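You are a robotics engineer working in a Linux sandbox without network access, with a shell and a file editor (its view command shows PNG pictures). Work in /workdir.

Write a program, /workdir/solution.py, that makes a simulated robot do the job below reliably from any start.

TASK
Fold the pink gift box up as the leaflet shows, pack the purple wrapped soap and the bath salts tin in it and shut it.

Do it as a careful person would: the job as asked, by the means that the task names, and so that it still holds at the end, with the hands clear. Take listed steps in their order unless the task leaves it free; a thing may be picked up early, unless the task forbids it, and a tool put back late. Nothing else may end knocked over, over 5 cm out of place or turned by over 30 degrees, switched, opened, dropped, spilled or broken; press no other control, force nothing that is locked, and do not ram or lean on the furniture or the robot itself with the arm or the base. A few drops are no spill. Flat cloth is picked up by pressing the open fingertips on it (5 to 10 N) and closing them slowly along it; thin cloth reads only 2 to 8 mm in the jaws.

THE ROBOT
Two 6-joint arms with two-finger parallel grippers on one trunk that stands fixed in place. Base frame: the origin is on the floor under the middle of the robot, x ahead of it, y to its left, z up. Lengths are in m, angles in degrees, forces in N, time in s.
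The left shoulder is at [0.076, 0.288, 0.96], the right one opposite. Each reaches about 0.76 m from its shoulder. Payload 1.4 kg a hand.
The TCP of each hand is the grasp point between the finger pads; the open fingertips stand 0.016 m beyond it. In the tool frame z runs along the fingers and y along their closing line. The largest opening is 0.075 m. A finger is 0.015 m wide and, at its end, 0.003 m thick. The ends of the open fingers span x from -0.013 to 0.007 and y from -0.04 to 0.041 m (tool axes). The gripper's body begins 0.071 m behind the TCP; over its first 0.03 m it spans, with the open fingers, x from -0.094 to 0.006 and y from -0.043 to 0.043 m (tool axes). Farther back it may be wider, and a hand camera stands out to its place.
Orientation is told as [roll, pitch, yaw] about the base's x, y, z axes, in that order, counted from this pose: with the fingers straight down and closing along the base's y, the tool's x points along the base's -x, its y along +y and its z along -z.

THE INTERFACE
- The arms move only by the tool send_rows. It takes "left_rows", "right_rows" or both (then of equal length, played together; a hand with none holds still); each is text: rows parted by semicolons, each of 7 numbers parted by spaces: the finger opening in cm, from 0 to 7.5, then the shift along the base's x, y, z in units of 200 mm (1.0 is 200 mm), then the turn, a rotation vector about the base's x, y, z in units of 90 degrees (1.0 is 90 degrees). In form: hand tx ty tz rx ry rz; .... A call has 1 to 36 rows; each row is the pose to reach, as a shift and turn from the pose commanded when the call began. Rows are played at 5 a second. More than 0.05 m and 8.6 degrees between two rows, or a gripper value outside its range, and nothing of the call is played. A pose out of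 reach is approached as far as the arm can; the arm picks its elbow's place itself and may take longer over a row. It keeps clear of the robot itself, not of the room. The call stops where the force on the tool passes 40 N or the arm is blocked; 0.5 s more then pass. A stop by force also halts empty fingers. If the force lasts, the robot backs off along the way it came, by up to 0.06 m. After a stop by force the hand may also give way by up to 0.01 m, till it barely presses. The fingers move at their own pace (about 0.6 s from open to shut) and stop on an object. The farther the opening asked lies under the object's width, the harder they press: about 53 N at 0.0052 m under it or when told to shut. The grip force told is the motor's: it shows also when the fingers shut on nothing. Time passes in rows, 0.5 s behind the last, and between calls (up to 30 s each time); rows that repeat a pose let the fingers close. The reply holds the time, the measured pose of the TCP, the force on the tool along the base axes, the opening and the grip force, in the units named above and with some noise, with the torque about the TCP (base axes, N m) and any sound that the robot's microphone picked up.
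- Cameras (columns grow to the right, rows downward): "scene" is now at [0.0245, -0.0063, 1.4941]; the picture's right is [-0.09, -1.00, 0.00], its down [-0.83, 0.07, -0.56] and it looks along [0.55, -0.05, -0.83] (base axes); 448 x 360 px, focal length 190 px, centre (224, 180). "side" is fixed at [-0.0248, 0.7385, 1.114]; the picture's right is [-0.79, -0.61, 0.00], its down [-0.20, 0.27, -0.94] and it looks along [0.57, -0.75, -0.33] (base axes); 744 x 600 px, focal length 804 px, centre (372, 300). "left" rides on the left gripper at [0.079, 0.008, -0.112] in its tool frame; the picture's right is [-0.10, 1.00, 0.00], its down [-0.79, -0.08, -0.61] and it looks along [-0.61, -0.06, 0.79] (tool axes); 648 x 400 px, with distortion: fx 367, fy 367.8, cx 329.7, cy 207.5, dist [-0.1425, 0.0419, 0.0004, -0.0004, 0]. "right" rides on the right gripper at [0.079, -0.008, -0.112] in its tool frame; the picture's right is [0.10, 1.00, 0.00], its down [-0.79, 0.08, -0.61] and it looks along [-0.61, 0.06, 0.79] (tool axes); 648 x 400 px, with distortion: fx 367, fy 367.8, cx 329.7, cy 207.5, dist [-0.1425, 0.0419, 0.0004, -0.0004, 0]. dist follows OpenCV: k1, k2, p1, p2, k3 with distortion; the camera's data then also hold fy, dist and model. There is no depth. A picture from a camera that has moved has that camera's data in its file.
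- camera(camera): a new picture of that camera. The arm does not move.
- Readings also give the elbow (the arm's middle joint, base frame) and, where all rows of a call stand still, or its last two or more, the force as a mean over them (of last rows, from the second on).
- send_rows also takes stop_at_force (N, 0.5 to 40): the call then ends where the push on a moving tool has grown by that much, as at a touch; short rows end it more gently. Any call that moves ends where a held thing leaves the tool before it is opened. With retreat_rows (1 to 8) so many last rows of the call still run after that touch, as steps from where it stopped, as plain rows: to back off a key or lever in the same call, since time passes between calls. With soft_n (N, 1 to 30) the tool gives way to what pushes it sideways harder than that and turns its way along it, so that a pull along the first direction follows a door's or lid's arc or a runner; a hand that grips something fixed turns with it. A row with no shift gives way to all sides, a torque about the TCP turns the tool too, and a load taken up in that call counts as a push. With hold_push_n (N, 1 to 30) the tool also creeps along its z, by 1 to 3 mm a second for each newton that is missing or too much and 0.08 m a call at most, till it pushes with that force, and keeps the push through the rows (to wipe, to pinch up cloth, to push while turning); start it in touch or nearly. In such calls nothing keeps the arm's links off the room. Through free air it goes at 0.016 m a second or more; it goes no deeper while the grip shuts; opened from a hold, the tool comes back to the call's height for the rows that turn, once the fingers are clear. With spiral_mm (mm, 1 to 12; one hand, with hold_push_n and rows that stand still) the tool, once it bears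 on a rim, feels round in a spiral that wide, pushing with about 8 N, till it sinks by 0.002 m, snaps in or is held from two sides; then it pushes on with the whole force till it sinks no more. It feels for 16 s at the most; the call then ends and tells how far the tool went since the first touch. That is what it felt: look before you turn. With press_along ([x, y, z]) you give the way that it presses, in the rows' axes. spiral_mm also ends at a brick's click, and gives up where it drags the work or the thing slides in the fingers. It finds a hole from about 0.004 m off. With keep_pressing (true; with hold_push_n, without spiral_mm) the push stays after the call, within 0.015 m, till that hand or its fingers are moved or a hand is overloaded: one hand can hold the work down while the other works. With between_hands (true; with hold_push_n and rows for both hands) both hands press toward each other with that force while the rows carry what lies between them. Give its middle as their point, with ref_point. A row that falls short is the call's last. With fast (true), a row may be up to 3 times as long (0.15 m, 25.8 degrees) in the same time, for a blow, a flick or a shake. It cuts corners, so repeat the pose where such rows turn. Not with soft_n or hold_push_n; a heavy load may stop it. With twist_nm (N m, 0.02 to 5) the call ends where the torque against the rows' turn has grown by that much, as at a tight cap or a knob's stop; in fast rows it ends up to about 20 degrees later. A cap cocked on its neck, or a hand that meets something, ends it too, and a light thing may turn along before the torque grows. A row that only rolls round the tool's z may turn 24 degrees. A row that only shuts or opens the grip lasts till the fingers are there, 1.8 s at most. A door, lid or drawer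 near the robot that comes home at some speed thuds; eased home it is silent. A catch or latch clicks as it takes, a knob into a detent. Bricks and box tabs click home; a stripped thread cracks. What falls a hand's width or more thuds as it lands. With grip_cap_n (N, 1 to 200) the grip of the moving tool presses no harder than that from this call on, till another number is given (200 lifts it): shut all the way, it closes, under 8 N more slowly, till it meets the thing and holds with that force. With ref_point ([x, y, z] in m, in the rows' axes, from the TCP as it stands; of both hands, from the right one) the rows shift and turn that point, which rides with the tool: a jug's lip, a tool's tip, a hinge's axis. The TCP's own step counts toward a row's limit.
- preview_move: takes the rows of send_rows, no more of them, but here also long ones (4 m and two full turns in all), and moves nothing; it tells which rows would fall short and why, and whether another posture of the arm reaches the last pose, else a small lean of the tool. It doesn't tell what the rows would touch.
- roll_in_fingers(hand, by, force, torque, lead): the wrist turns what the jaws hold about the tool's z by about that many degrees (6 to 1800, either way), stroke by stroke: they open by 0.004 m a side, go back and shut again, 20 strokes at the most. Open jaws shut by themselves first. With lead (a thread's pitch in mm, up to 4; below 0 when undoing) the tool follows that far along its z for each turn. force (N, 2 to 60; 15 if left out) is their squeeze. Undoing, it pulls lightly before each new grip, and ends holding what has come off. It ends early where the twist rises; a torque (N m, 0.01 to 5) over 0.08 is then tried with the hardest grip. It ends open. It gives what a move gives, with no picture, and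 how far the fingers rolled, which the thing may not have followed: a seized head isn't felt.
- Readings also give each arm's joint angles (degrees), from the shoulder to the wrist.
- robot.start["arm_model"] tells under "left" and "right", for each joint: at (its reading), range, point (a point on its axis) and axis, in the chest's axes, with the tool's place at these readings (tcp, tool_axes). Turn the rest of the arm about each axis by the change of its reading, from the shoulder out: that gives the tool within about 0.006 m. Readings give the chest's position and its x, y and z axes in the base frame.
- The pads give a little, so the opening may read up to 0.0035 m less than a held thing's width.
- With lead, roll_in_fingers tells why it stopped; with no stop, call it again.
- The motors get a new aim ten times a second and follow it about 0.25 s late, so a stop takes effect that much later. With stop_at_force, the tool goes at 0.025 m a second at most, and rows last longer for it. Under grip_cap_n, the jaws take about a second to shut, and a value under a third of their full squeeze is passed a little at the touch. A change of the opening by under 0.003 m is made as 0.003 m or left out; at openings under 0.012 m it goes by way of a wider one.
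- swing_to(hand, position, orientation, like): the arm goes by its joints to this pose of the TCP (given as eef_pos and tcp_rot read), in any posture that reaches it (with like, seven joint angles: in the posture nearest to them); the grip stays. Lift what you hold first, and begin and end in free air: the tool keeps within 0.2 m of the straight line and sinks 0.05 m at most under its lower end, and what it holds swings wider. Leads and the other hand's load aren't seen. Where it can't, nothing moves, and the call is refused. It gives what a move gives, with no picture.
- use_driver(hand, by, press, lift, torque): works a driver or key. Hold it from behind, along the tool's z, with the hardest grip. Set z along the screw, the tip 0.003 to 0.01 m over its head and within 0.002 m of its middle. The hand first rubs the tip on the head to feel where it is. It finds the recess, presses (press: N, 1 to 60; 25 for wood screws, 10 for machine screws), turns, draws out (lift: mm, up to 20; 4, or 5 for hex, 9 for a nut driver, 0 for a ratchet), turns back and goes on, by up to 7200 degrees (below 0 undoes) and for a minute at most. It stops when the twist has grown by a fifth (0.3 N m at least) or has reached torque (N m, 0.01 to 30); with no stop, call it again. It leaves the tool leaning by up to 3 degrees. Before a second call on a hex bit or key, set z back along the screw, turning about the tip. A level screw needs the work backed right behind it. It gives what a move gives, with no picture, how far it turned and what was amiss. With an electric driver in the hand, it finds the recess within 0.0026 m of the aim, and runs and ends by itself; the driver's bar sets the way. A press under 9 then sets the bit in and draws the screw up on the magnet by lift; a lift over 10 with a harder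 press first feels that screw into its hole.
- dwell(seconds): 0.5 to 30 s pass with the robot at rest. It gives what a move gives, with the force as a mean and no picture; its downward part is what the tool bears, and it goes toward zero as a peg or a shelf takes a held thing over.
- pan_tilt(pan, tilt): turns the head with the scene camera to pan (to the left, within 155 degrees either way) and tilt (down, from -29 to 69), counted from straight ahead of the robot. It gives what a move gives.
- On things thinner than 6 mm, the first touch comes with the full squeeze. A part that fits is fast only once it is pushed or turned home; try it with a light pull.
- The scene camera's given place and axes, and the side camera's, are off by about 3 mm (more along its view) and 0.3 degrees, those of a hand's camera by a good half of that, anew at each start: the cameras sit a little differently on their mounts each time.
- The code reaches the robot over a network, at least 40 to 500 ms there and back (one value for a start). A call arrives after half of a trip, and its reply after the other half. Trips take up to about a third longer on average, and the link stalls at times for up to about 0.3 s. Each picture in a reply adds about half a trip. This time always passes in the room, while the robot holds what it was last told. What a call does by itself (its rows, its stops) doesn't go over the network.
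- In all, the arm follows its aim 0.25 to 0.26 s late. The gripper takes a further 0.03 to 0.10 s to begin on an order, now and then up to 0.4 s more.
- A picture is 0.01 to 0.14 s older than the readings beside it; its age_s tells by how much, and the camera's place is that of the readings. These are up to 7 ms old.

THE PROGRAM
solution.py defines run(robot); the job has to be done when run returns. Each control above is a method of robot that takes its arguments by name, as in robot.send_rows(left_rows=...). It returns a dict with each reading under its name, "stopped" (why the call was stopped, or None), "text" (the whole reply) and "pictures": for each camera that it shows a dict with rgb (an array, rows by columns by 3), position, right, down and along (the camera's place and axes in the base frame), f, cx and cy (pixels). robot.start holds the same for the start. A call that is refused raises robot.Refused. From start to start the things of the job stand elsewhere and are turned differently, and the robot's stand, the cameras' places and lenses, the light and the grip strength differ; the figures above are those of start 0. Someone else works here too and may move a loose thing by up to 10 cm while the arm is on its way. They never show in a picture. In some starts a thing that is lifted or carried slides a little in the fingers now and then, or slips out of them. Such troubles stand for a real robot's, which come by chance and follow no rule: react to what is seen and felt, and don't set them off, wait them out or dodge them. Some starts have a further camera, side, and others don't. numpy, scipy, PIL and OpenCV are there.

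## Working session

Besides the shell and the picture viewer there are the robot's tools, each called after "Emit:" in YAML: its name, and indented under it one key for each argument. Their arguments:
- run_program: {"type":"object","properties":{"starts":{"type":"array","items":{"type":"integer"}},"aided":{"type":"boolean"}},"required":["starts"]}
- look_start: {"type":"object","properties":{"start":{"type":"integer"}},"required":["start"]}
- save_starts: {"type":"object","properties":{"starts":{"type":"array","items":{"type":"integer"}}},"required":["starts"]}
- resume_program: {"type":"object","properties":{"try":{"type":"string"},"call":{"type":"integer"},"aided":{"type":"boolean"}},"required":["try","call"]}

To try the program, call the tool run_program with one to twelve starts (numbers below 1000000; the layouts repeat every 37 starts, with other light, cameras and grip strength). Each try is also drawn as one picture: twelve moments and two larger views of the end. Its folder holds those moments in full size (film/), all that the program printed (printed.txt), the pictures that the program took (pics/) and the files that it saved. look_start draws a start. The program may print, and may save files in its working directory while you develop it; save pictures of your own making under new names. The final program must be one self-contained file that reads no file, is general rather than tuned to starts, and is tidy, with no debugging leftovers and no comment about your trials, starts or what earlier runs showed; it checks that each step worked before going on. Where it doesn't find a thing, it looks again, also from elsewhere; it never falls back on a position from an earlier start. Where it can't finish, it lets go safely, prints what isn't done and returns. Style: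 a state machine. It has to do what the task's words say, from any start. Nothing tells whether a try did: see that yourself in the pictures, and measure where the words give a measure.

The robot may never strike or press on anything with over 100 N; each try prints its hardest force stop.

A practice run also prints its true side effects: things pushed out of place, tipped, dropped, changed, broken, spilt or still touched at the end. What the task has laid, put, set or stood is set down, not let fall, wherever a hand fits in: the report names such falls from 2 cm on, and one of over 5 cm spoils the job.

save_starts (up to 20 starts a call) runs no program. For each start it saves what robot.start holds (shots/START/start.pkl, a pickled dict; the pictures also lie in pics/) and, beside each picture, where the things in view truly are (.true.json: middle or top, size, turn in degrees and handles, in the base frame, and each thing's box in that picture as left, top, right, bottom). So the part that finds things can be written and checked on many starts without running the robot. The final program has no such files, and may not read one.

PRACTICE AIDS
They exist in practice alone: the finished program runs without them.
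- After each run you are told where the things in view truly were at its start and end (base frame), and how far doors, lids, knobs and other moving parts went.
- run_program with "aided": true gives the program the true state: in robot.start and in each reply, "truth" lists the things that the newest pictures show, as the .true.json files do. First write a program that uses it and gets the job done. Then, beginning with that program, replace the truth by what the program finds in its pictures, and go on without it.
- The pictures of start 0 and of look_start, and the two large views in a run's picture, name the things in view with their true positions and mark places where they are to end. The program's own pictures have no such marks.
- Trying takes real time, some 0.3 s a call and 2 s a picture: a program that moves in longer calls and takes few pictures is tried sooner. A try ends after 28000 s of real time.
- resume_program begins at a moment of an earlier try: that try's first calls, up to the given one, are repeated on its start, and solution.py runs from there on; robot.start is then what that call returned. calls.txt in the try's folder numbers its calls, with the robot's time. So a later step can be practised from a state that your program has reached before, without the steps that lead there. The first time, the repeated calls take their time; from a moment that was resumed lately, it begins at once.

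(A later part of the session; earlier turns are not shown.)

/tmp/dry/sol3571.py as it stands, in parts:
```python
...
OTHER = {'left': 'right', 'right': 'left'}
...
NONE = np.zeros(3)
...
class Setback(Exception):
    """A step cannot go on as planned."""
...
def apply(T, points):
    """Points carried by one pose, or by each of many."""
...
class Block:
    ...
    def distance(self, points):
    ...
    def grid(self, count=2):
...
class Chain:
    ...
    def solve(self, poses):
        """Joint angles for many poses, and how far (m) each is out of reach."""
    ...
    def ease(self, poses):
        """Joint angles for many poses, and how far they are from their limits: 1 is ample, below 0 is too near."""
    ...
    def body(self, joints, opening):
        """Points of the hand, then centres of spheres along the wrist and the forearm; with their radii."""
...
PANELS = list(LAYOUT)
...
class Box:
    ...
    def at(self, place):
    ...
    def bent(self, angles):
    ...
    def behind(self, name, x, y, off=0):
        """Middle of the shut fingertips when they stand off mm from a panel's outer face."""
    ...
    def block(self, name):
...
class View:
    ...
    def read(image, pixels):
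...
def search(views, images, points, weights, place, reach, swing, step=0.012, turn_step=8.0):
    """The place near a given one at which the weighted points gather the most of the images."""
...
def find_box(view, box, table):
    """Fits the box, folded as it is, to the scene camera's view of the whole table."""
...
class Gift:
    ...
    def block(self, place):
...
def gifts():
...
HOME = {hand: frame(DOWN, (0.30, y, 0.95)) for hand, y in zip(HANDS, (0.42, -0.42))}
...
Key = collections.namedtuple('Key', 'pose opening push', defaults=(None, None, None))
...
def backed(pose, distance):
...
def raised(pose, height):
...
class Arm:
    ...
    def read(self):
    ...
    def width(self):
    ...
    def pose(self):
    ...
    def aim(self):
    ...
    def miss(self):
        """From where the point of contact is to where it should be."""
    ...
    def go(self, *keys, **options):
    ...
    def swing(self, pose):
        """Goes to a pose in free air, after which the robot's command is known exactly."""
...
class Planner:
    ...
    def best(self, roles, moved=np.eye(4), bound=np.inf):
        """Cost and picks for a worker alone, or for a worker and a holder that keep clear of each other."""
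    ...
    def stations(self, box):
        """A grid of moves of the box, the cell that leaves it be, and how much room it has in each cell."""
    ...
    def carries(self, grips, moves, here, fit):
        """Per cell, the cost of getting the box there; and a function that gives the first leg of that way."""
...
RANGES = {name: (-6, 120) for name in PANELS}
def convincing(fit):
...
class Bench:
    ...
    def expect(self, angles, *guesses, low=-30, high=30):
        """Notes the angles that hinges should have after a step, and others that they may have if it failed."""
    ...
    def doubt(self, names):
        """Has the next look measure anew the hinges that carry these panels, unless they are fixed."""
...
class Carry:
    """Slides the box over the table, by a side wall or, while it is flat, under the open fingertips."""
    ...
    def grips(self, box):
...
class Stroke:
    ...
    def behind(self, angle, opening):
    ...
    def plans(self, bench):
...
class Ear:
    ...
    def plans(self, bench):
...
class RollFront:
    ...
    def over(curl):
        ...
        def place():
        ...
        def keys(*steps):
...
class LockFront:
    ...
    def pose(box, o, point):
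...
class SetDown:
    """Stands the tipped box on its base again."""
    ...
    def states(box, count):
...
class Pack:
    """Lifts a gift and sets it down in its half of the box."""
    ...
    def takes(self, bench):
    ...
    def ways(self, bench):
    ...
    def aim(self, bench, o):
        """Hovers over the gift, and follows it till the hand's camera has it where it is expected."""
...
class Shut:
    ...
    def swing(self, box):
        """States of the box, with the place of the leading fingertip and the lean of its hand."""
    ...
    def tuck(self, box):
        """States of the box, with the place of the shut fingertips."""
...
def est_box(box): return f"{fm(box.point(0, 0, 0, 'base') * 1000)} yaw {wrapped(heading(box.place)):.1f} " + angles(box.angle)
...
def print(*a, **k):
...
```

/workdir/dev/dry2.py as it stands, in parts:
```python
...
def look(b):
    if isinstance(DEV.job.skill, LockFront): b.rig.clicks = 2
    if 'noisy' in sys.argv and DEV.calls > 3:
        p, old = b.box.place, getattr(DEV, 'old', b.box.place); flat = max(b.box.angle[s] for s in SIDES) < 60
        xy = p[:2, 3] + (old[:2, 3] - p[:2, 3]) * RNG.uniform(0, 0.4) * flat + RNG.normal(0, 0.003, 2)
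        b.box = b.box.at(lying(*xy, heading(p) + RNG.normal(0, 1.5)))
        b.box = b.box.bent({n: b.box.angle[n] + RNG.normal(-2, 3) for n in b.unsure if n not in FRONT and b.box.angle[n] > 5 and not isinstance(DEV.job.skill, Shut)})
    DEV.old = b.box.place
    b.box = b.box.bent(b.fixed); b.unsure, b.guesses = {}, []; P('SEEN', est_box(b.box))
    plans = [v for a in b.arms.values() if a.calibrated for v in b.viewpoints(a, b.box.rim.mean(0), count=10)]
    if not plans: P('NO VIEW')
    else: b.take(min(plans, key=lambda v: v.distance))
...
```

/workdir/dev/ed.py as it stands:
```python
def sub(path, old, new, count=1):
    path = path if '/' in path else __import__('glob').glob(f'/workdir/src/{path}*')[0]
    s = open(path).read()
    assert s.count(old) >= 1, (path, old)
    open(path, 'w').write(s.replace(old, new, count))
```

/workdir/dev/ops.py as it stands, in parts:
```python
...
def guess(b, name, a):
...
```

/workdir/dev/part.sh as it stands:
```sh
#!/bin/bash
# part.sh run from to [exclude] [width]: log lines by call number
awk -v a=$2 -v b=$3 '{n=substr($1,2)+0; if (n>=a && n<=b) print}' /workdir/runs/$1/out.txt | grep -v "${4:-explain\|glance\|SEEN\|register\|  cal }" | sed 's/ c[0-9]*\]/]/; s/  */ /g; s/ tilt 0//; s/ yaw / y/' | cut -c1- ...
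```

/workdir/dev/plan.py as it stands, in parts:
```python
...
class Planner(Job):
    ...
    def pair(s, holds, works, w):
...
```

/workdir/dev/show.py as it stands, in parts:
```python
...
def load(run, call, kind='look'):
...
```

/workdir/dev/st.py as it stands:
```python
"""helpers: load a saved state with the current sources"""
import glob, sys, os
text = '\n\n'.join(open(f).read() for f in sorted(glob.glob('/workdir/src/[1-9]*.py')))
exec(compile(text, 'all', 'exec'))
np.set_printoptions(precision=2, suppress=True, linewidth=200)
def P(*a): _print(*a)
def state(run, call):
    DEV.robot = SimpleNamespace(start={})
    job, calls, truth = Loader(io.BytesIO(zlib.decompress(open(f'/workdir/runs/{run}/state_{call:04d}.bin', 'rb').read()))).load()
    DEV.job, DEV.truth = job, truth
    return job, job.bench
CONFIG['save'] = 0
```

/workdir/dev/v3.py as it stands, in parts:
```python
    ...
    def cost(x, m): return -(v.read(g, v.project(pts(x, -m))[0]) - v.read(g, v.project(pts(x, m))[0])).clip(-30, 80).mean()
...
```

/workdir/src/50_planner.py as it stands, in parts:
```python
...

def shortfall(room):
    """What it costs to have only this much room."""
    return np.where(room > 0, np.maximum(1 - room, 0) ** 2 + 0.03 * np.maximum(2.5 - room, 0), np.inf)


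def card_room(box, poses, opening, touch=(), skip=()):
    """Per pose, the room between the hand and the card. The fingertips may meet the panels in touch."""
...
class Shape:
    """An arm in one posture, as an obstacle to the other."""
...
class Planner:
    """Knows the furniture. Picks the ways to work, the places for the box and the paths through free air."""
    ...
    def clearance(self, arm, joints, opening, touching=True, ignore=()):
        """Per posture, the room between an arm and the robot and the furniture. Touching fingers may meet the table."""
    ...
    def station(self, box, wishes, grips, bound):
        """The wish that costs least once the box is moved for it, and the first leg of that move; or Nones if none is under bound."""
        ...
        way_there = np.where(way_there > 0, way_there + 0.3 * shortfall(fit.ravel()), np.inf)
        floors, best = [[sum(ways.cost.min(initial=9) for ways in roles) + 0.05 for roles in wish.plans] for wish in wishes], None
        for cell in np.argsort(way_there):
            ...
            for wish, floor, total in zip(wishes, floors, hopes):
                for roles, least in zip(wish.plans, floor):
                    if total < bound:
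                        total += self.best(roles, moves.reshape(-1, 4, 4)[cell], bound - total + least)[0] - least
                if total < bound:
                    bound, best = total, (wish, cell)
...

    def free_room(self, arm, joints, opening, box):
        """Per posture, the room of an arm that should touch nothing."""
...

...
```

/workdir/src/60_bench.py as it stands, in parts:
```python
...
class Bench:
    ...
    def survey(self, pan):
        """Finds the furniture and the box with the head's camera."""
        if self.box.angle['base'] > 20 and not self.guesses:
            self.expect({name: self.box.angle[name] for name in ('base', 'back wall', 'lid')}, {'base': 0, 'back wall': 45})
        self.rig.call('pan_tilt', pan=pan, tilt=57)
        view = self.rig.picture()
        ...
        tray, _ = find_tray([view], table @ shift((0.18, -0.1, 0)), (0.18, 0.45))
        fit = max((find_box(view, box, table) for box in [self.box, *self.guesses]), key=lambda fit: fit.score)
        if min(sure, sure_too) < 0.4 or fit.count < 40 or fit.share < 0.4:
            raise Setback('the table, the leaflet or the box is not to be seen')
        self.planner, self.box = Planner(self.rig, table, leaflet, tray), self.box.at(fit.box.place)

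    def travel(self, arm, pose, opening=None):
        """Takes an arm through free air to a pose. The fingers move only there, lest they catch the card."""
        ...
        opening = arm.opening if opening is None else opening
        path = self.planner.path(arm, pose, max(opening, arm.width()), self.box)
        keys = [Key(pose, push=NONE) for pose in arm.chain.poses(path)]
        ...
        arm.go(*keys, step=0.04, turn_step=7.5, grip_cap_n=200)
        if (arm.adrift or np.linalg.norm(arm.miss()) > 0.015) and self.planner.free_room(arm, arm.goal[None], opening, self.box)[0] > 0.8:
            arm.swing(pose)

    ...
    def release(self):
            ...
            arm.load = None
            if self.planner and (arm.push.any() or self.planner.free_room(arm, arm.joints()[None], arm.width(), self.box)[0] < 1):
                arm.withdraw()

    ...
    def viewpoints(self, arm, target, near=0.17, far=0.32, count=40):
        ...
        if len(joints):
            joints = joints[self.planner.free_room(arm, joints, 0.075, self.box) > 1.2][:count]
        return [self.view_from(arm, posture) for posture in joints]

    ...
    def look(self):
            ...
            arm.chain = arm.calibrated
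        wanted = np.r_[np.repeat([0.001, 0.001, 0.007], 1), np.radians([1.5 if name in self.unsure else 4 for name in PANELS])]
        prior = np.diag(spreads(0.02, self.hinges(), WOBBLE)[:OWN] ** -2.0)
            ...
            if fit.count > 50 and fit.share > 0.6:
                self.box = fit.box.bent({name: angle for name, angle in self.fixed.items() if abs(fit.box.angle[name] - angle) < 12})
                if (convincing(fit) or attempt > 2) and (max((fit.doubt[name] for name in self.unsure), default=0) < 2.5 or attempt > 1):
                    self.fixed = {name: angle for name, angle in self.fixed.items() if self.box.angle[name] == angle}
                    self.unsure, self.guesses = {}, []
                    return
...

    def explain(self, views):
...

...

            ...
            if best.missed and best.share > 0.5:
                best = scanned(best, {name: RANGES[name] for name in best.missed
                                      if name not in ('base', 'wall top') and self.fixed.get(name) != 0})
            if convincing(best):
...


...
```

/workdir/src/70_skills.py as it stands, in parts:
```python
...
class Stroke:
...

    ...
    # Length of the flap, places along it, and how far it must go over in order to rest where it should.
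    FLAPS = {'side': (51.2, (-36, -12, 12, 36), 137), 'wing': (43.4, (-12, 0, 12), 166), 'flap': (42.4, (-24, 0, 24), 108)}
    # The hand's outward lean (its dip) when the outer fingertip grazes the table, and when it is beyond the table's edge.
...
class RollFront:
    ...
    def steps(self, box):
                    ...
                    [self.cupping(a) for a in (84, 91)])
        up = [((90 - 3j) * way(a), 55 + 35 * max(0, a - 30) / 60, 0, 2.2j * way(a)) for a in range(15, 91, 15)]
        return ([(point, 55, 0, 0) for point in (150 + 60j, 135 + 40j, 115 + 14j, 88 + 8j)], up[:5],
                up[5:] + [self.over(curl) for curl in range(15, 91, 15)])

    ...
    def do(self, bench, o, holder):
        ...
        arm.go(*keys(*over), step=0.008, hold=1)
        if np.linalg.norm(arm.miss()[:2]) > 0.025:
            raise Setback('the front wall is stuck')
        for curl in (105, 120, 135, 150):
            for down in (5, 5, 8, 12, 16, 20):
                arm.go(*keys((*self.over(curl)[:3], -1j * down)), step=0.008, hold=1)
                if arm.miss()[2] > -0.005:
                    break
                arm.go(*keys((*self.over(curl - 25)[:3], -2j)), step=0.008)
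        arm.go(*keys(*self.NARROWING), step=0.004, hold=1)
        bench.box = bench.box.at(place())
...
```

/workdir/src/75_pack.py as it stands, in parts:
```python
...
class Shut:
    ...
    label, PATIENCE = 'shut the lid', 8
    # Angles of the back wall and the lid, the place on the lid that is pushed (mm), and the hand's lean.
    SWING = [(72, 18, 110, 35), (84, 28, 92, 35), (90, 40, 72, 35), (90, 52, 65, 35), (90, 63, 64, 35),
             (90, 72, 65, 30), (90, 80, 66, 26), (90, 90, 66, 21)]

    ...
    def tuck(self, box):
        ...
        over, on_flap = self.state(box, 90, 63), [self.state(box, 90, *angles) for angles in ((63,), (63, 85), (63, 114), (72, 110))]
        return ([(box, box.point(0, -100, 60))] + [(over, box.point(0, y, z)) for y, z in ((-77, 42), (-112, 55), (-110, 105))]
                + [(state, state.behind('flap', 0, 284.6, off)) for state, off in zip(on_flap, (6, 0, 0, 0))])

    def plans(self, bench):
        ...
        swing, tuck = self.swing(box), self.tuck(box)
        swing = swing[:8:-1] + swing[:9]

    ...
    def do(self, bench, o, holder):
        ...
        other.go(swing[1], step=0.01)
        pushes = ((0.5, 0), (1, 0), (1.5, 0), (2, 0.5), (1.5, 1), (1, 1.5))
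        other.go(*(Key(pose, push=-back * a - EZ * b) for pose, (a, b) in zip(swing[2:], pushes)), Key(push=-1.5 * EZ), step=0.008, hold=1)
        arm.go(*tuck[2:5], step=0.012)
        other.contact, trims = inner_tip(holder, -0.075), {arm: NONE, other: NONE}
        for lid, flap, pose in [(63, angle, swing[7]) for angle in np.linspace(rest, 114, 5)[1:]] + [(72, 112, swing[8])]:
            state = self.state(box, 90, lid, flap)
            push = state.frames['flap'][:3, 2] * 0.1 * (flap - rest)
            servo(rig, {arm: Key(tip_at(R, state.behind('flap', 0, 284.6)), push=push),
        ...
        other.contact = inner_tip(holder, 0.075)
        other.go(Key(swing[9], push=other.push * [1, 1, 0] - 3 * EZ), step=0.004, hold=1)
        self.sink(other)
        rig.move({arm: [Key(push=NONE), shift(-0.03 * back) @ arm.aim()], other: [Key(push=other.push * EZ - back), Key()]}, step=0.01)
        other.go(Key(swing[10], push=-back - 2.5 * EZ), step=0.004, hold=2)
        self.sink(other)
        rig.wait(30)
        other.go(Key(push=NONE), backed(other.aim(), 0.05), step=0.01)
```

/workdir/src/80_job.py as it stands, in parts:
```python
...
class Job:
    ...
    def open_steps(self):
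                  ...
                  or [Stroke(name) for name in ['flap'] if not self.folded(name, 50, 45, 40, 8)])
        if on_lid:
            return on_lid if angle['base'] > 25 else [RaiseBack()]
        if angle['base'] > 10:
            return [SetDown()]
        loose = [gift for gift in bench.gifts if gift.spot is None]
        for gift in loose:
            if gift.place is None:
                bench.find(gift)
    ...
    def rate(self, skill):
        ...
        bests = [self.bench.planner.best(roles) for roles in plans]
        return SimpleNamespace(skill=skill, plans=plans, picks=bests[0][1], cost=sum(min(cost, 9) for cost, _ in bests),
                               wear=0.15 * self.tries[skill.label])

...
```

```bash
cd /workdir && cat > dev/rolls2.py <<'EOF'
import sys,glob,re
for r in sys.argv[1:]:
  for f in sorted(glob.glob(f'/workdir/runs/{r}*/out.txt')):
    S={}; n=None
    for l in open(f):
        if 'TRUE' in l: S={}
        if 'TRUE' in l or ' miss ' in l: S.update((k,v) for k,v in re.findall(r' (fw|wt|iw|rs|ls|rfe|lfe)=(-?\d+)',l))
        if 'WORK roll' in l and n is None: n=0; hold='l' if 'left side' in l else 'r'; w=l.split('in ')[1][0]; out=f.split('/')[-2][:]+' '+re.search(r'tilt=(-?\d+)',l)[1]
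        elif n is not None and n<4 and f' {w} miss' in l and ' p ' in l and ' do:' in l:
            o='r' if hold=='l' else 'l'; n+=1
            out+=' | '+l.split('miss ')[1].split()[0]+' '+'/'.join(S.get(k,'0') for k in ('fw','wt','iw'))+f" s{S.get(o+'s')} e{S.get(o+'fe')}"
    if n: print(out)
EOF
python3 dev/rolls2.py 096 097
```

```text
096_start13 -30 | 3,-5,-2 73/9/8 s74 e84 | 3,4,0 90/64/15 s88 e90 | 3,3,1 90/75/19 s88 e90 | 3,3,3 90/89/23 s89 e90
096_start15 0 | -1,-5,0 72/9/8 s69 e82 | -2,0,-2 90/67/14 s83 e109 | -2,1,7 90/96/12 s90 e92 | -1,0,1 90/98/18 s90 e90
096_start21 0 | -3,-5,0 71/9/8 s67 e81 | 0,1,-3 90/66/14 s81 e114 | 0,0,3 90/93/12 s90 e93 | 0,1,0 90/97/20 s90 e91
096_start22 0 | 1,5,2 73/8/7 s68 e82 | 0,3,-1 90/60/14 s79 e109 | 1,4,-3 90/71/14 s84 e111 | 1,5,3 90/91/15 s89 e93
096_start26 -30 | 2,-6,-1 70/9/8 s74 e83 | 1,2,-4 90/62/14 s89 e90 | 1,1,0 90/84/14 s89 e90 | 0,1,2 90/92/27 s89 e90
096_start28 0 | -3,5,-1 70/9/8 s67 e80 | -3,1,-2 90/66/14 s81 e114 | -3,1,1 90/84/13 s90 e107 | -2,1,1 90/96/16 s90 e92
096_start3 -30 | 5,-3,1 70/10/9 s73 e82 | 3,1,0 90/69/15 s88 e90 | 2,1,1 90/81/20 s89 e90 | 2,2,1 90/90/26 s89 e90
096_start8 -30 | 0,-7,-5 73/9/8 s73 e84 | -3,2,-8 91/67/14 s88 e90 | -3,2,-2 90/88/18 s89 e90 | 0,-3,4 90/92/33 s89 e90
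097_start0 0 | -1,-4,0 73/8/8 s67 e82 | -2,-2,-2 90/64/15 s80 e113 | -2,-3,2 90/80/16 s89 e108 | -2,-1,7 90/97/19 s90 e91
097_start12 -30 | -1,-6,-2 71/9/8 s74 e83 | 0,2,-1 90/66/14 s88 e90 | 0,1,-1 90/80/15 s89 e90 | 0,2,-1 90/90/22 s89 e90
097_start15 0 | -1,-5,0 73/8/7 s70 e83 | 0,1,3 90/78/13 s87 e100 | 1,2,6 90/94/14 s90 e93 | 0,0,3 90/97/22 s90 e90
097_start17 0 | -2,-5,1 71/9/8 s67 e81 | -2,-4,-3 90/63/15 s80 e114 | -2,-5,2 90/82/14 s90 e108 | -1,-4,4 90/97/16 s90 e90
097_start20 -30 | 2,-8,-3 72/9/8 s73 e83 | 2,-2,-3 90/64/14 s88 e90 | 2,-3,-1 90/78/17 s89 e90 | 1,-2,2 90/90/26 s89 e90
097_start34 30 | -4,-4,-1 70/9/8 s68 e81 | 0,2,-3 90/64/14 s81 e112 | 0,2,0 90/87/13 s90 e101 | 1,2,-1 90/94/22 s90 e92
097_start5 0 | -3,-4,0 71/8/8 s69 e82 | 0,1,-4 90/65/14 s82 e108 | 2,0,-12 90/68/14 s83 e109 | 1,1,-1 90/66/10 s83 e103
097_start7 0 | -2,-4,0 71/8/7 s71 e82 | -2,0,0 90/68/14 s84 e104 | -1,1,5 90/92/12 s90 e94 | 0,2,3 90/98/19 s90 e90
```

```bash
cd /workdir && dev/part.sh 097_start15 457 536 "register\|  cal \| miss \|  down\|seize\|top 5" 230 | head -40
```

```text
[457 t1636] explain 1 n 150/174 share 0.86 score 2618 missed [] | 492,129,770 y137.9 base=42 fw=89 wt=86 iw=93 rs=89 rfe=90 rbe=94 ls=89 lfe=90 lbe=91 lw=91
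[457 t1636] SEEN 492,129,770 y137.9 base=42 fw=90 wt=86 iw=93 rs=89 rfe=90 rbe=94 ls=89 lfe=90 lbe=91 lw=91
[457 t1636] TRUE 493,125,770 y138.0 tilt 42 fw=90 wt=81 iw=98 bw=42 rs=89 rfe=90 rbe=91 ls=89 lfe=90 lbe=91 lw=92
[457 t1636] == WORK fold the right wing left flip=-1 tilt=0 y=-12 dip=8 most=20 behind=20.60 cost=0.10
[460 t1649] glance n 59/74 share 0.80 score 4569 missed [] view [ 0.2 0.3 -0. 0.1 -0. 0.1] box 0,0
[465 t1660] top 40 a= 42.3 lean 19.2 w 58.7 g 10.0 pin -21,-13,-3 out 34,-13,16 card -3,2,0 F 5,0,22 cmd 59
[470 t1680] explain 1 n 121/157 share 0.77 score 7439 missed [] | 492,129,770 y138.2 base=42 fw=54 wt=86 iw=93 rs=89 rfe=90 rbe=94 rw=22 ls=89 lfe=90 lbe=91 lw=91
[470 t1680] SEEN 492,129,770 y138.2 base=42 fw=54 wt=86 iw=93 rs=89 rfe=90 rbe=94 rw=22 ls=89 lfe=90 lbe=91 lw=91
[470 t1680] TRUE 493,126,770 y138.0 tilt 42 fw=90 wt=81 iw=98 bw=42 rs=89 rfe=90 rbe=91 rw=20 ls=89 lfe=90 lbe=91 lw=92
[470 t1680] == CARRY for roll the front wall in left side=right side flip=-1 tilt=-1.24 y=0.00 cost=0.01 -> 527,-49,770 y63.2 bas
[472 t1705] glance n 37/68 share 0.54 score 3329 missed ['wt'] view [-0.1 0.6 -0.6 0. 0. 0.2] box 0,0
[472 t1705] glance n 35/67 share 0.52 score 3342 missed ['wt'] view [-0.4 -0.2 -2.5 0.1 -0.4 0.6] box 0,0
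[480 t1725] explain 1 n 27/93 share 0.29 score 4300 missed ['wt', 'rs'] | 529,-47,771 y62.7 base=44 fw=54 wt=86 iw=93 lid=2 rs=89 rfe=90 rbe=91 rw=22 ls=89 lfe=90 lbe=91 lw=90
[482 t1733] explain 2 n 280/329 share 0.85 score 8444 missed [] | 525,-53,769 y62.5 base=42 fw=90 wt=86 iw=93 rs=88 rfe=75 rbe=91 rw=20 ls=89 lfe=90 lbe=91 lw=92
[482 t1733] SEEN 525,-53,769 y62.5 base=42 fw=90 wt=86 iw=93 rs=89 rfe=75 rbe=91 rw=20 ls=89 lfe=90 lbe=91 lw=92
[482 t1733] TRUE 526,-54,769 y63.0 tilt 42 fw=90 wt=81 iw=98 bw=42 rs=89 rfe=90 rbe=91 rw=20 ls=89 lfe=90 lbe=91 lw=92
[482 t1733] == WORK click the front wall home right flip=1 tilt=0 y=0 cost=0.03
[486 t1753] glance n 37/46 share 0.80 score 3814 missed [] view [ 0.2 0. -0.5 0.1 0.1 -0. ] box 0,0
[509 t1805] explain 1 n 26/151 share 0.17 score 2067 missed ['fw', 'flap', 'rs', 'rfe', 'ls', 'lfe'] | 443,-40,770 y48.8 base=43 fw=109 wt=79 iw=70 rs=89 rfe=75 rbe=91 rw=20 ls=89 lfe=90 lbe=91 lw=92
[511 t1811] explain 2 n 33/255 share 0.13 score 2840 missed ['iw', 'flap', 'rs', 'rfe', 'rw', 'ls'] | 448,-52,768 y46.9 base=41 fw=94 wt=108 iw=84 lid=-3 rs=89 rfe=75 rbe=91 rw=20 ls=89 lfe=90 lbe=91 lw=92
[513 t1823] explain 3 n 17/323 share 0.05 score 5012 missed ['iw', 'bw', 'flap', 'rs', 'rfe', 'rbe', 'ls', 'lw'] | 432,-42,768 y45.2 base=41 fw=94 wt=109 iw=100 lid=-2 rs=89 rfe=73 rbe=91 rw=20 ls=89 lfe=90 lbe=91 lw=93
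[515 t1834] explain 4 n 27/398 share 0.07 score 4326 missed ['fw', 'iw', 'bw', 'flap', 'rs', 'rfe', 'rbe', 'ls', 'lbe', 'lw'] | 437,-40,769 y47.0 base=41 fw=94 wt=109 iw=103 lid=-3 rs=89 rfe=75 rbe=91 rw=20 ls=89 lfe=90 lbe=91 lw=
[517 t1849] explain 4 n 9/107 share 0.08 score 2247 missed ['fw', 'wt', 'iw', 'rs', 'ls'] | 333,101,770 y15.8 base=42 fw=66 wt=54 iw=53 rs=89 rfe=75 rbe=91 rw=20 ls=89 lfe=90 lbe=91 lw=92
[519 t1861] explain 4 n 20/409 share 0.05 score 2453 missed ['fw', 'iw', 'bw', 'lid', 'flap', 'rs', 'rfe', 'rbe', 'rw', 'ls', 'lw'] | 445,-61,767 y47.1 base=39 fw=105 wt=110 iw=93 rs=89 rfe=75 rbe=91 rw=20 ls=89 lfe=90 lbe=91 lw=9
[519 t1861] PRINT Setback: the box is lost
[523 t1884] SURVEY 325,54,770 y-120.7 base=42 fw=90 wt=90 iw=90 rs=89 rfe=75 rbe=91 rw=20 ls=89 lfe=90 lbe=91 lw=92 | true 468,-44,721 yaw 63.0 fw=90 wt=82 iw=97 bw=42 rs=89 rfe=90 rbe=91 rw=20 ls=89 lfe=90 lbe=91 lw=92 | edge 309
[525 t1900] explain 1 n 7/55 share 0.13 score 4699 missed ['rbe', 'lw'] | 294,32,770 y-109.0 base=43 fw=70 wt=73 iw=85 rs=89 rfe=75 rbe=91 rw=20 ls=89 lfe=90 lbe=91 lw=92
[527 t1908] explain 2 n 68/229 share 0.30 score 8238 missed ['fw', 'bw', 'rs', 'rfe', 'rbe', 'rw', 'ls'] | 324,56,769 y-118.4 base=41 fw=23 wt=49 iw=49 rs=89 rfe=75 rbe=91 rw=20 ls=89 lfe=90 lbe=91 lw=93
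[529 t1920] explain 3 n 76/343 share 0.22 score 10140 missed ['wt', 'iw', 'bw', 'lid', 'flap', 'rs', 'rfe', 'rbe', 'rw', 'ls', 'lw'] | 325,54,769 y-117.7 base=42 fw=27 wt=85 iw=85 lid=-2 rs=89 rfe=75 rbe=91 rw=20 ls=89 lfe=90 lbe=
[531 t1934] explain 4 n 115/446 share 0.26 score 12365 missed ['fw', 'iw', 'bw', 'lid', 'rfe', 'rw', 'ls', 'lbe', 'lw'] | 339,30,769 y-118.4 base=42 fw=90 wt=108 iw=97 lid=2 rs=89 rfe=75 rbe=91 rw=21 ls=89 lfe=90 lbe=91 lw=92
[533 t1947] explain 4 n 100/532 share 0.19 score 8731 missed ['fw', 'wt', 'bw', 'lid', 'flap', 'rs', 'rfe', 'rw', 'ls', 'lw'] | 322,59,766 y-121.0 base=38 fw=46 wt=85 iw=85 rs=89 rfe=75 rbe=91 rw=20 ls=89 lfe=90 lbe=91 lw=95
[535 t1962] explain 4 n 99/541 share 0.18 score 8429 missed ['fw', 'iw', 'lid', 'flap', 'rs', 'rfe', 'rw', 'ls', 'lw'] | 316,58,769 y-122.0 base=42 fw=72 wt=105 iw=84 lid=8 rs=89 rfe=75 rbe=91 rw=19 ls=89 lfe=90 lbe=91 lw=91
[535 t1962] PRINT Setback: the box is lost
```

```bash
cd /workdir && cat > /tmp/t.py <<'EOF'
exec(open('/workdir/dev/st.py').read())
job,b=state('097_start20',629)
for a in b.arms.values(): a.chain=a.calibrated
g=b.gifts[0]; p=Pack(g)
for o in p.takes(b): P(o.arm.hand,o.roll,o.lean,o.cant,round(o.cost,2))
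w=p.ways(b); P(len(w.options),w.cost[:10], [(o.roll,o.lean,o.cant,o.half,o.end) for o in w.options[:10]])
P(est_box(b.box), b.gifts[1].spot)
moves,here,fit=b.planner.stations(b.box)
way,leg=b.planner.carries(Carry().grips(b.box),moves,here,fit)
P('fit',(fit>0).sum(),'reachable',np.isfinite(way).sum())
pl=p.plans(b); M=moves.reshape(-1,4,4)
res=[]
for c in np.flatnonzero(np.isfinite(way))[::3]:
    a=b.planner.best(pl[0],M[c])[0]
    if np.isfinite(a): res.append((a,b.planner.best(pl[1],M[c])[0],way[c],est_box(b.box.at(M[c]@b.box.place))[:22]))
P(len(res)); 
for r in sorted(res)[:8]: P(r)
EOF
export OMP_NUM_THREADS=1 OPENBLAS_NUM_THREADS=1; python3 /tmp/t.py
```

```text
right 0 0 6 0.16
right 180 0 -6 0.16
right 180 -12 -6 0.24
right 0 -12 6 0.24
right 0 12 6 0.27
right 180 12 -6 0.27
right 180 0 -12 0.3
right 0 0 12 0.3
right 180 -25 -6 0.34
right 0 -25 6 0.34
right 180 -12 -12 0.38
right 0 -12 12 0.38
right 0 12 12 0.38
right 180 12 -12 0.38
right 0 -25 12 0.47
right 0 25 12 0.47
right 180 25 -12 0.47
right 180 -25 -12 0.48
right 0 -38 12 0.57
right 180 -38 -12 0.59
10 [0.57 0.57 0.82 0.83 0.83 0.84 1.19 1.19 1.3  1.41] [(0, 0, 12, np.float64(-1.0), 90), (180, 0, -12, np.float64(-1.0), -90), (180, -12, -12, np.float64(-1.0), -90), (0, 0, 6, np.float64(-1.0), 90), (180, 0, -6, np.float64(-1.0), -90), (0, -12, 12, np.float64(-1.0), 90), (180, -12, -6, np.float64(-1.0), -90), (0, -12, 6, np.float64(-1.0), 90), (180, 12, -12, np.float64(-1.0), -90), (0, -25, 12, np.float64(-1.0), 90)]
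475,129,721 yaw -167.9 fw=90 wt=86 iw=93 bw=37 flap=64 rs=89 rfe=90 rbe=92 rw=89 ls=89 lfe=90 lbe=92 lw=86 [0.04 0.01 0.02]
fit 2077 reachable 1590Traceback (most recent call last):
  File "/tmp/t.py", line 11, in <module>
    pl=p.plans(b); M=moves.reshape(-1,4,4)
  File "all", line 2044, in plans
  File "all", line 2034, in ways
  File "all", line 2024, in takes
  File "all", line 976, in __init__
  File "all", line 2019, in trace
  File "all", line 2011, in grip
TypeError: 'numpy.ndarray' object is not callable
```

```bash
cd /workdir && sed -i 's/^way,leg/wy,leg/; s/isfinite(way)/isfinite(wy)/g; s/,way\[c\]/,wy[c]/' /tmp/t.py && export OMP_NUM_THREADS=1 OPENBLAS_NUM_THREADS=1; python3 /tmp/t.py | tail -11
```

```text
right 0 25 12 0.47
right 180 25 -12 0.47
right 180 -25 -12 0.48
right 0 -38 12 0.57
right 180 -38 -12 0.59
10 [0.57 0.57 0.82 0.83 0.83 0.84 1.19 1.19 1.3  1.41] [(0, 0, 12, np.float64(-1.0), 90), (180, 0, -12, np.float64(-1.0), -90), (180, -12, -12, np.float64(-1.0), -90), (0, 0, 6, np.float64(-1.0), 90), (180, 0, -6, np.float64(-1.0), -90), (0, -12, 12, np.float64(-1.0), 90), (180, -12, -6, np.float64(-1.0), -90), (0, -12, 6, np.float64(-1.0), 90), (180, 12, -12, np.float64(-1.0), -90), (0, -25, 12, np.float64(-1.0), 90)]
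475,129,721 yaw -167.9 fw=90 wt=86 iw=93 bw=37 flap=64 rs=89 rfe=90 rbe=92 rw=89 ls=89 lfe=90 lbe=92 lw=86 [0.04 0.01 0.02]
fit 2077 reachable 1590
2
(np.float64(1.41246515009452), inf, np.float64(0.20797163672140107), '475,9,721 yaw -92.9 fw')
(np.float64(1.4261424007225296), inf, np.float64(0.2070904800698249), '455,9,721 yaw -92.9 fw')
```

```bash
cd /workdir && cat > /tmp/e2.py <<'EOF'
exec(open('/workdir/dev/ed.py').read())
# ---- shut
sub('75', """(90, 40, 72, 35), (90, 52, 65, 35), (90, 63, 64, 35),
             (90, 72, 65, 30), (90, 80, 66, 26), (90, 90, 66, 21)]""", """(90, 40, 68, 35), (90, 52, 54, 35), (90, 63, 52, 35),
             (90, 63, 64, 35), (90, 72, 65, 30), (90, 80, 66, 26), (90, 90, 66, 21)]""")
sub('75', "and the hand's lean.\n", "and the hand's lean.\n    # The trailing finger goes down well behind the back wall, and then comes forward to back it.\n")
sub('75', "swing = swing[:8:-1] + swing[:9]", "swing = swing[:9:-1] + swing[:10]")
sub('75', """for y, z in ((-77, 42), (-112, 55), (-110, 105))]
""", """for y, z in ((-77, 42), (-112, 55), (-114, 98))]
                + [(over, over.behind('flap', 0, 314, 18))]
""")
sub('75', "(2, 0.5), (1.5, 1), (1, 1.5))", "(2, 0.5), (1.5, 1.5), (0.5, 2.5), (0.5, 2))")
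sub('75', "arm.go(*tuck[2:5], step=0.012)", "arm.go(*tuck[2:6], step=0.012)")
sub('75', "[(63, angle, swing[7]) for angle in np.linspace(rest, 114, 5)[1:]] + [(72, 112, swing[8])]", "[(63, angle, swing[8]) for angle in np.arange(114, rest + 3, -13)[::-1]] + [(72, 112, swing[9])]")
sub('75', "0.1 * (flap - rest)", "0.1 * min(flap - rest, 55)")
sub('75', "Key(swing[10], push=-back - 2.5", "Key(swing[11], push=-back - 2.5")
sub('75', "Key(swing[9], push=other.push", "Key(swing[10], push=other.push")
sub('75', "other.go(Key(push=NONE), backed(other.aim(), 0.05), step=0.01)", "other.go(Key(push=NONE), *swing[7::-1], step=0.015)")
sub('80', """        if on_lid:
""", """        loose = [gift for gift in bench.gifts if gift.spot is None]
        if on_lid and len(loose) == len(bench.gifts):
""")
sub('80', """            return [SetDown()]
        loose = [gift for gift in bench.gifts if gift.spot is None]
""", """            return [SetDown()]
""")
# ---- later plans are only wishes
sub('50', """                for roles, least in zip(wish.plans, floor):
                    if total < bound:
                        total += self.best(roles, moves.reshape(-1, 4, 4)[cell], bound - total + least)[0] - least
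""", """                for roles, least, most in zip(wish.plans, floor, DEAREST):
                    if total < bound:
                        total += min(self.best(roles, moves.reshape(-1, 4, 4)[cell], bound - total + least)[0], most) - least
""")
sub('50', "floors, best = [[sum(ways.cost.min(initial=9) for ways in roles) + 0.05 for roles in wish.plans] for wish in wishes], None",
 "floors, best = [[min(sum(ways.cost.min(initial=9) for ways in roles) + 0.05, most) for roles, most in zip(wish.plans, DEAREST)]\n                        for wish in wishes], None")
sub('50', "\ndef shortfall(room):", "\n# The cost of having no way at all: for the step in hand, and for a later one, before which the box can still be moved.\nDEAREST = 9, 2\n\n\ndef shortfall(room):")
sub('80', "cost=sum(min(cost, 9) for cost, _ in bests),\n                               wear=0.15 * self.tries[skill.label])", "wear=0.15 * self.tries[skill.label],\n                               cost=sum(min(cost, most) for (cost, _), most in zip(bests, DEAREST)))")
# ---- paths
s=open('/workdir/src/50_planner.py').read()
s=s[:s.index("    def free_room(")]+'''    def free_room(self, arm, joints, opening, boxes):
        """Per posture, the room of an arm that should touch nothing, in whichever of these states the box is."""
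        poses, other = arm.chain.poses(joints), self.arms[OTHER[arm.hand]]
        (solved, ease), (points, radii) = arm.chain.ease(poses), arm.chain.body(joints, round(opening, 3))
        rooms = [np.where(np.abs(solved - joints).max(1) < 0.01, ease + 0.5, -1), self.clearance(arm, joints, opening, False),
                 Shape(other, other.goal, other.opening).room(arm, joints, opening)]
        for box in boxes:
            blocks = [box.block(name) for name in PANELS]
            rooms += [card_room(box, poses, opening) / 2.5]
            rooms += [(block.distance(points[:, radii > 0]) - radii[radii > 0]).min(1) / 0.015 for block in blocks]
            if arm.load is not None:
                rooms += [arm.load.distance((box.rim - poses[:, None, :3, 3]) @ poses[:, :3, :3]).min(1) / 0.008]
                rooms += [block.distance(apply(poses, arm.load.grid(3))).min(1) / 0.008 for block in (*blocks, *self.things.values())]
        return np.min(rooms, 0)

    def path(self, arm, pose, opening, boxes):
        """Postures along a way through free air to a pose. It may be tight only near an end that is."""
        start, (end, home) = arm.goal, arm.chain.solve([pose, HOME[arm.hand]])[0]
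        at_ends = self.free_room(arm, np.array([start, end]), opening, boxes) - 0.05

        def routes():
            yield ()
            for a, b in ((0.035, 0), (0.04, 0.04), (0.08, 0.08), (0.02, 0.1), (0.1, 0.02), (0.14, 0.14)):
                yield arm.chain.solve([raised(arm.aim(), a), raised(pose, b)])[0]
            for a, b in ((0.05, 0.05), (0.12, 0.05), (0.05, 0.12)):
                yield arm.chain.solve([backed(arm.aim(), a), backed(pose, b)])[0]
            for _ in range(120):
                via = start + np.sort(self.random.random(2))[:, None] * (end - start)
                via[:, :5] += (home - via)[:, :5] * self.random.uniform(0, 0.8)
                yield via + self.random.normal((0, -0.15, -0.1, 0, 0, 0), 0.15, (2, 6))

        def judged(via, fineness):
            path = np.concatenate([np.linspace(a, b, fineness * (int(np.abs(b - a) @ [10, 10, 10, 5, 5, 4]) + 2) + 1)[1:]
                                   for a, b in zip([start, *via], [*via, end])])
            far = np.linalg.norm(arm.chain.poses(path)[:, None, :3, 3] - [arm.aim()[:3, 3], pose[:3, 3]], axis=-1)
            room = self.free_room(arm, path, opening, boxes)
            return SimpleNamespace(path=path[fineness - 1::fineness], room=room.min(),
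                                   spare=(room - np.minimum((at_ends + 6 * far).min(1), 1)).min())

        best = None
        for via in routes():
            if not best or judged(via, 1).spare > best.spare + 0.03:
                best = max(filter(None, (best, judged(via, 4))), key=lambda route: route.spare)
            if best.spare > -0.05:
                break
        if best.room < min(at_ends.min() - 0.4, 0):
            raise Setback(f'no clear way for the {arm.hand} arm')
        return best.path
'''
open('/workdir/src/50_planner.py','w').write(s)
sub('60', "max(opening, arm.width()), self.box)", "max(opening, arm.width()), self.boxes())")
sub('60', "arm.goal[None], opening, self.box)", "arm.goal[None], opening, self.boxes())")
sub('60', "arm.width(), self.box)[0] < 1", "arm.width(), self.boxes())[0] < 1")
sub('60', "joints, 0.075, self.box) > 1.2", "joints, 0.075, self.boxes()) > 1.2")
sub('60', "    def travel(self", '''    def boxes(self):
        """The states of the box that a hand must keep clear of."""
        return [self.box, *(guess.at(self.box.place) for guess in self.guesses[:1])]

    def travel(self''')
# ---- looking
sub('60', """        if self.box.angle['base'] > 20 and not self.guesses:
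            self.expect({name: self.box.angle[name] for name in ('base', 'back wall', 'lid')}, {'base': 0, 'back wall': 45})
""", "")
sub('60', """        fit = max((find_box(view, box, table) for box in [self.box, *self.guesses]), key=lambda fit: fit.score)
""", """        angle, states = self.box.angle, [self.box, *self.guesses[:2]]
        if angle['base'] + angle['back wall'] > 20:
            states.insert(1, self.box.bent({'base': angle['back wall'], 'back wall': angle['base']}))
        fit, state = max(((find_box(view, state, table), state) for state in states), key=lambda pair: pair[0].score)
""")
sub('60', """        self.planner, self.box = Planner(self.rig, table, leaflet, tray), self.box.at(fit.box.place)
""", """        self.planner = Planner(self.rig, table, leaflet, tray)
        self.guesses = [other for other in states + self.guesses[2:12] if other is not state]
        self.adopt(state.at(fit.box.place))

    def adopt(self, box):
        \"\"\"Takes this for the state of the box. Of its base and its back wall, one lies on the table.\"\"\"
        down, up = sorted(('base', 'back wall'), key=box.angle.get)
        self.fixed[down] = 0
        if box.angle[up] > 12:
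            self.fixed.pop(up, None)
        self.box = box.bent(self.fixed)
""")
sub('60', """                self.box = fit.box.bent({name: angle for name, angle in self.fixed.items() if abs(fit.box.angle[name] - angle) < 12})
                if (convincing(fit) or attempt > 2) and (max((fit.doubt[name] for name in self.unsure), default=0) < 2.5 or attempt > 1):
                    self.fixed = {name: angle for name, angle in self.fixed.items() if self.box.angle[name] == angle}
""", """                surprises = {name: RANGES[name] for name in set(PANELS) - {*self.unsure, *self.fixed, 'base'}
                             if abs(fit.box.angle[name] - self.box.angle[name]) > 12}
                self.unsure.update(surprises)
                self.adopt(fit.box)
                settled = not surprises and all(fit.doubt[name] < 2.5 for name in self.unsure)
                if (convincing(fit) or attempt > 2) and (settled or attempt > 1):
""")
sub('60', """for name in best.missed
                                      if name not in ('base', 'wall top') and self.fixed.get(name) != 0})""", """for name in best.missed if name not in ('base', 'wall top', *self.fixed)})""")
sub('60', "np.r_[np.repeat([0.001, 0.001, 0.007], 1), np.radians", "np.r_[0.001, 0.001, 0.007, np.radians")
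# ---- roll
sub('70', "(-36, -12, 12, 36), 137)", "(-36, -12, 12, 36), 145)")
sub('70', """            for down in (5, 5, 8, 12, 16, 20):
                arm.go(*keys((*self.over(curl)[:3], -1j * down)), step=0.008, hold=1)
                if arm.miss()[2] > -0.005:
                    break
                arm.go(*keys((*self.over(curl - 25)[:3], -2j)), step=0.008)
""", """            for push in (-5j, -1.5 - 5j, -2.5 - 8j, -2.5 - 8j, -3.5 - 11j, -3.5 - 11j, -4.5 - 14j, -5.5 - 17j):
                arm.go(*keys((*self.over(curl)[:3], push if curl < 130 else 1j * push.imag)), step=0.008, hold=1)
                if arm.miss()[2] > -0.005:
                    break
                arm.go(*keys((*self.over(curl - 25)[:3], -1.5 - 2j)), step=0.008)
            if arm.miss()[2] < -0.009:
                raise Setback('the front wall does not get over the ears')
""")
sub('70', """        up = [((90 - 3j) * way(a), 55 + 35 * max(0, a - 30) / 60, 0, 2.2j * way(a)) for a in range(15, 91, 15)]
""", """        # Creases that have been bent before give way more, so the wall needs a push of its own.
        more = 2.5 * (box.angle['wall top'] + box.angle['inner wall'] > 15)
        up = [((90 - 3j) * way(a), 55 + 35 * max(0, a - 30) / 60, 0, (2.2 + more) * 1j * way(a)) for a in range(15, 91, 15)]
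""")
sub('70', "up[5:] + [self.over(curl) for curl in range(15, 91, 15)])", "up[5:] + [(*step, push - more) for *step, push in map(self.over, range(15, 91, 15))])")
sub('70', """        if np.linalg.norm(arm.miss()[:2]) > 0.025:
""", """        if arm.miss() @ box.place[:3, 1] > 0.012 + 0.013 * curled:
""")
EOF
python3 /tmp/e2.py && sed -i 's/    b.box = b.box.bent(b.fixed); b.unsure/    b.adopt(b.box); b.unsure/' dev/dry2.py && ls runs/097_start15/pics | grep scene | head -5; export OMP_NUM_THREADS=1 OPENBLAS_NUM_THREADS=1; (python3 dev/dry2.py noisy 20 7 & python3 dev/dry2.py noisy 34 5; wait) 2>&1 | tail -20
```

```text
000_scene.json
000_scene.png
004_scene.json
004_scene.png
580_scene.json
20 edge 0.41 yaw 143 [422 t1552 c112 carries 11 works 31 ['The box is folded, packed and shut.'] 
34 edge 0.31 yaw -174 [408 t1468 c132 carries 12 works 28 ['The box is folded, packed and shut.'] 
7 edge 0.35 yaw 33 [392 t1417 c146 carries 12 works 27 ['The box is folded, packed and shut.'] 
5 edge 0.32 yaw 163 [408 t1480 c207 carries 10 works 29 ['The box is folded, packed and shut.'] 
```

```bash
cd /workdir; ls src dev; wc -l src/*; ls runs | tail -20
```

```text
dev:
armmodel.py
base.py
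body.py
box.py
build.py
cal.pkl
d1.py
dry.py
dry2.py
e1.py
e10.py
e11.py
e12.py
e13.py
e14.py
e15.py
e16.py
e17.py
e18.py
e19.py
e2.py
e20.py
e21.py
e22.py
e23.py
e24.py
e25.py
e26.py
e27.py
e28.py
e29.py
e3.py
e30.py
e31.py
e32.py
e33.py
e34.py
e35.py
e36.py
e37.py
e38.py
e39.py
e4.py
e40.py
e41.py
e42.py
e43.py
e44.py
e45.py
e46.py
e5.py
e6.py
e7.py
e8.py
e9.py
ed.py
f1.py
fine.sh
flatfit.py
g1.py
layouts.pkl
lib.py
lib0.py
log.sh
mk.sh
ops.py
out.sh
part.sh
plan.py
prim.py
rect.py
rob.py
rolls.py
rolls2.py
sheet.py
show.py
st.py
strokes.py
sum.sh
t1.py
t10.py
t2.py
t3.py
t4.py
t5.py
t6.py
t7.py
t8.py
t9.py
top.py
trace.py
v1.py
v2.py
v3.py
v4.py
x1.py
x2.py
x3.py
x4.py
x5.py
x6.py
x7.py

src:
10_geometry.py
15_arm.py
20_card.py
30_vision.py
35_room.py
40_motion.py
50_planner.py
60_bench.py
70_skills.py
75_pack.py
80_job.py
90_dev.py
   133 src/10_geometry.py
   128 src/15_arm.py
   156 src/20_card.py
   191 src/30_vision.py
    90 src/35_room.py
   232 src/40_motion.py
   249 src/50_planner.py
   308 src/60_bench.py
   523 src/70_skills.py
   208 src/75_pack.py
   166 src/80_job.py
   140 src/90_dev.py
  2524 total
092_start15
093_start15
094_start15
095_start15
096_start13
096_start15
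096_start21
096_start22
096_start26
096_start28
096_start3
096_start8
097_start0
097_start12
097_start15
097_start17
097_start20
097_start34
097_start5
097_start7
```

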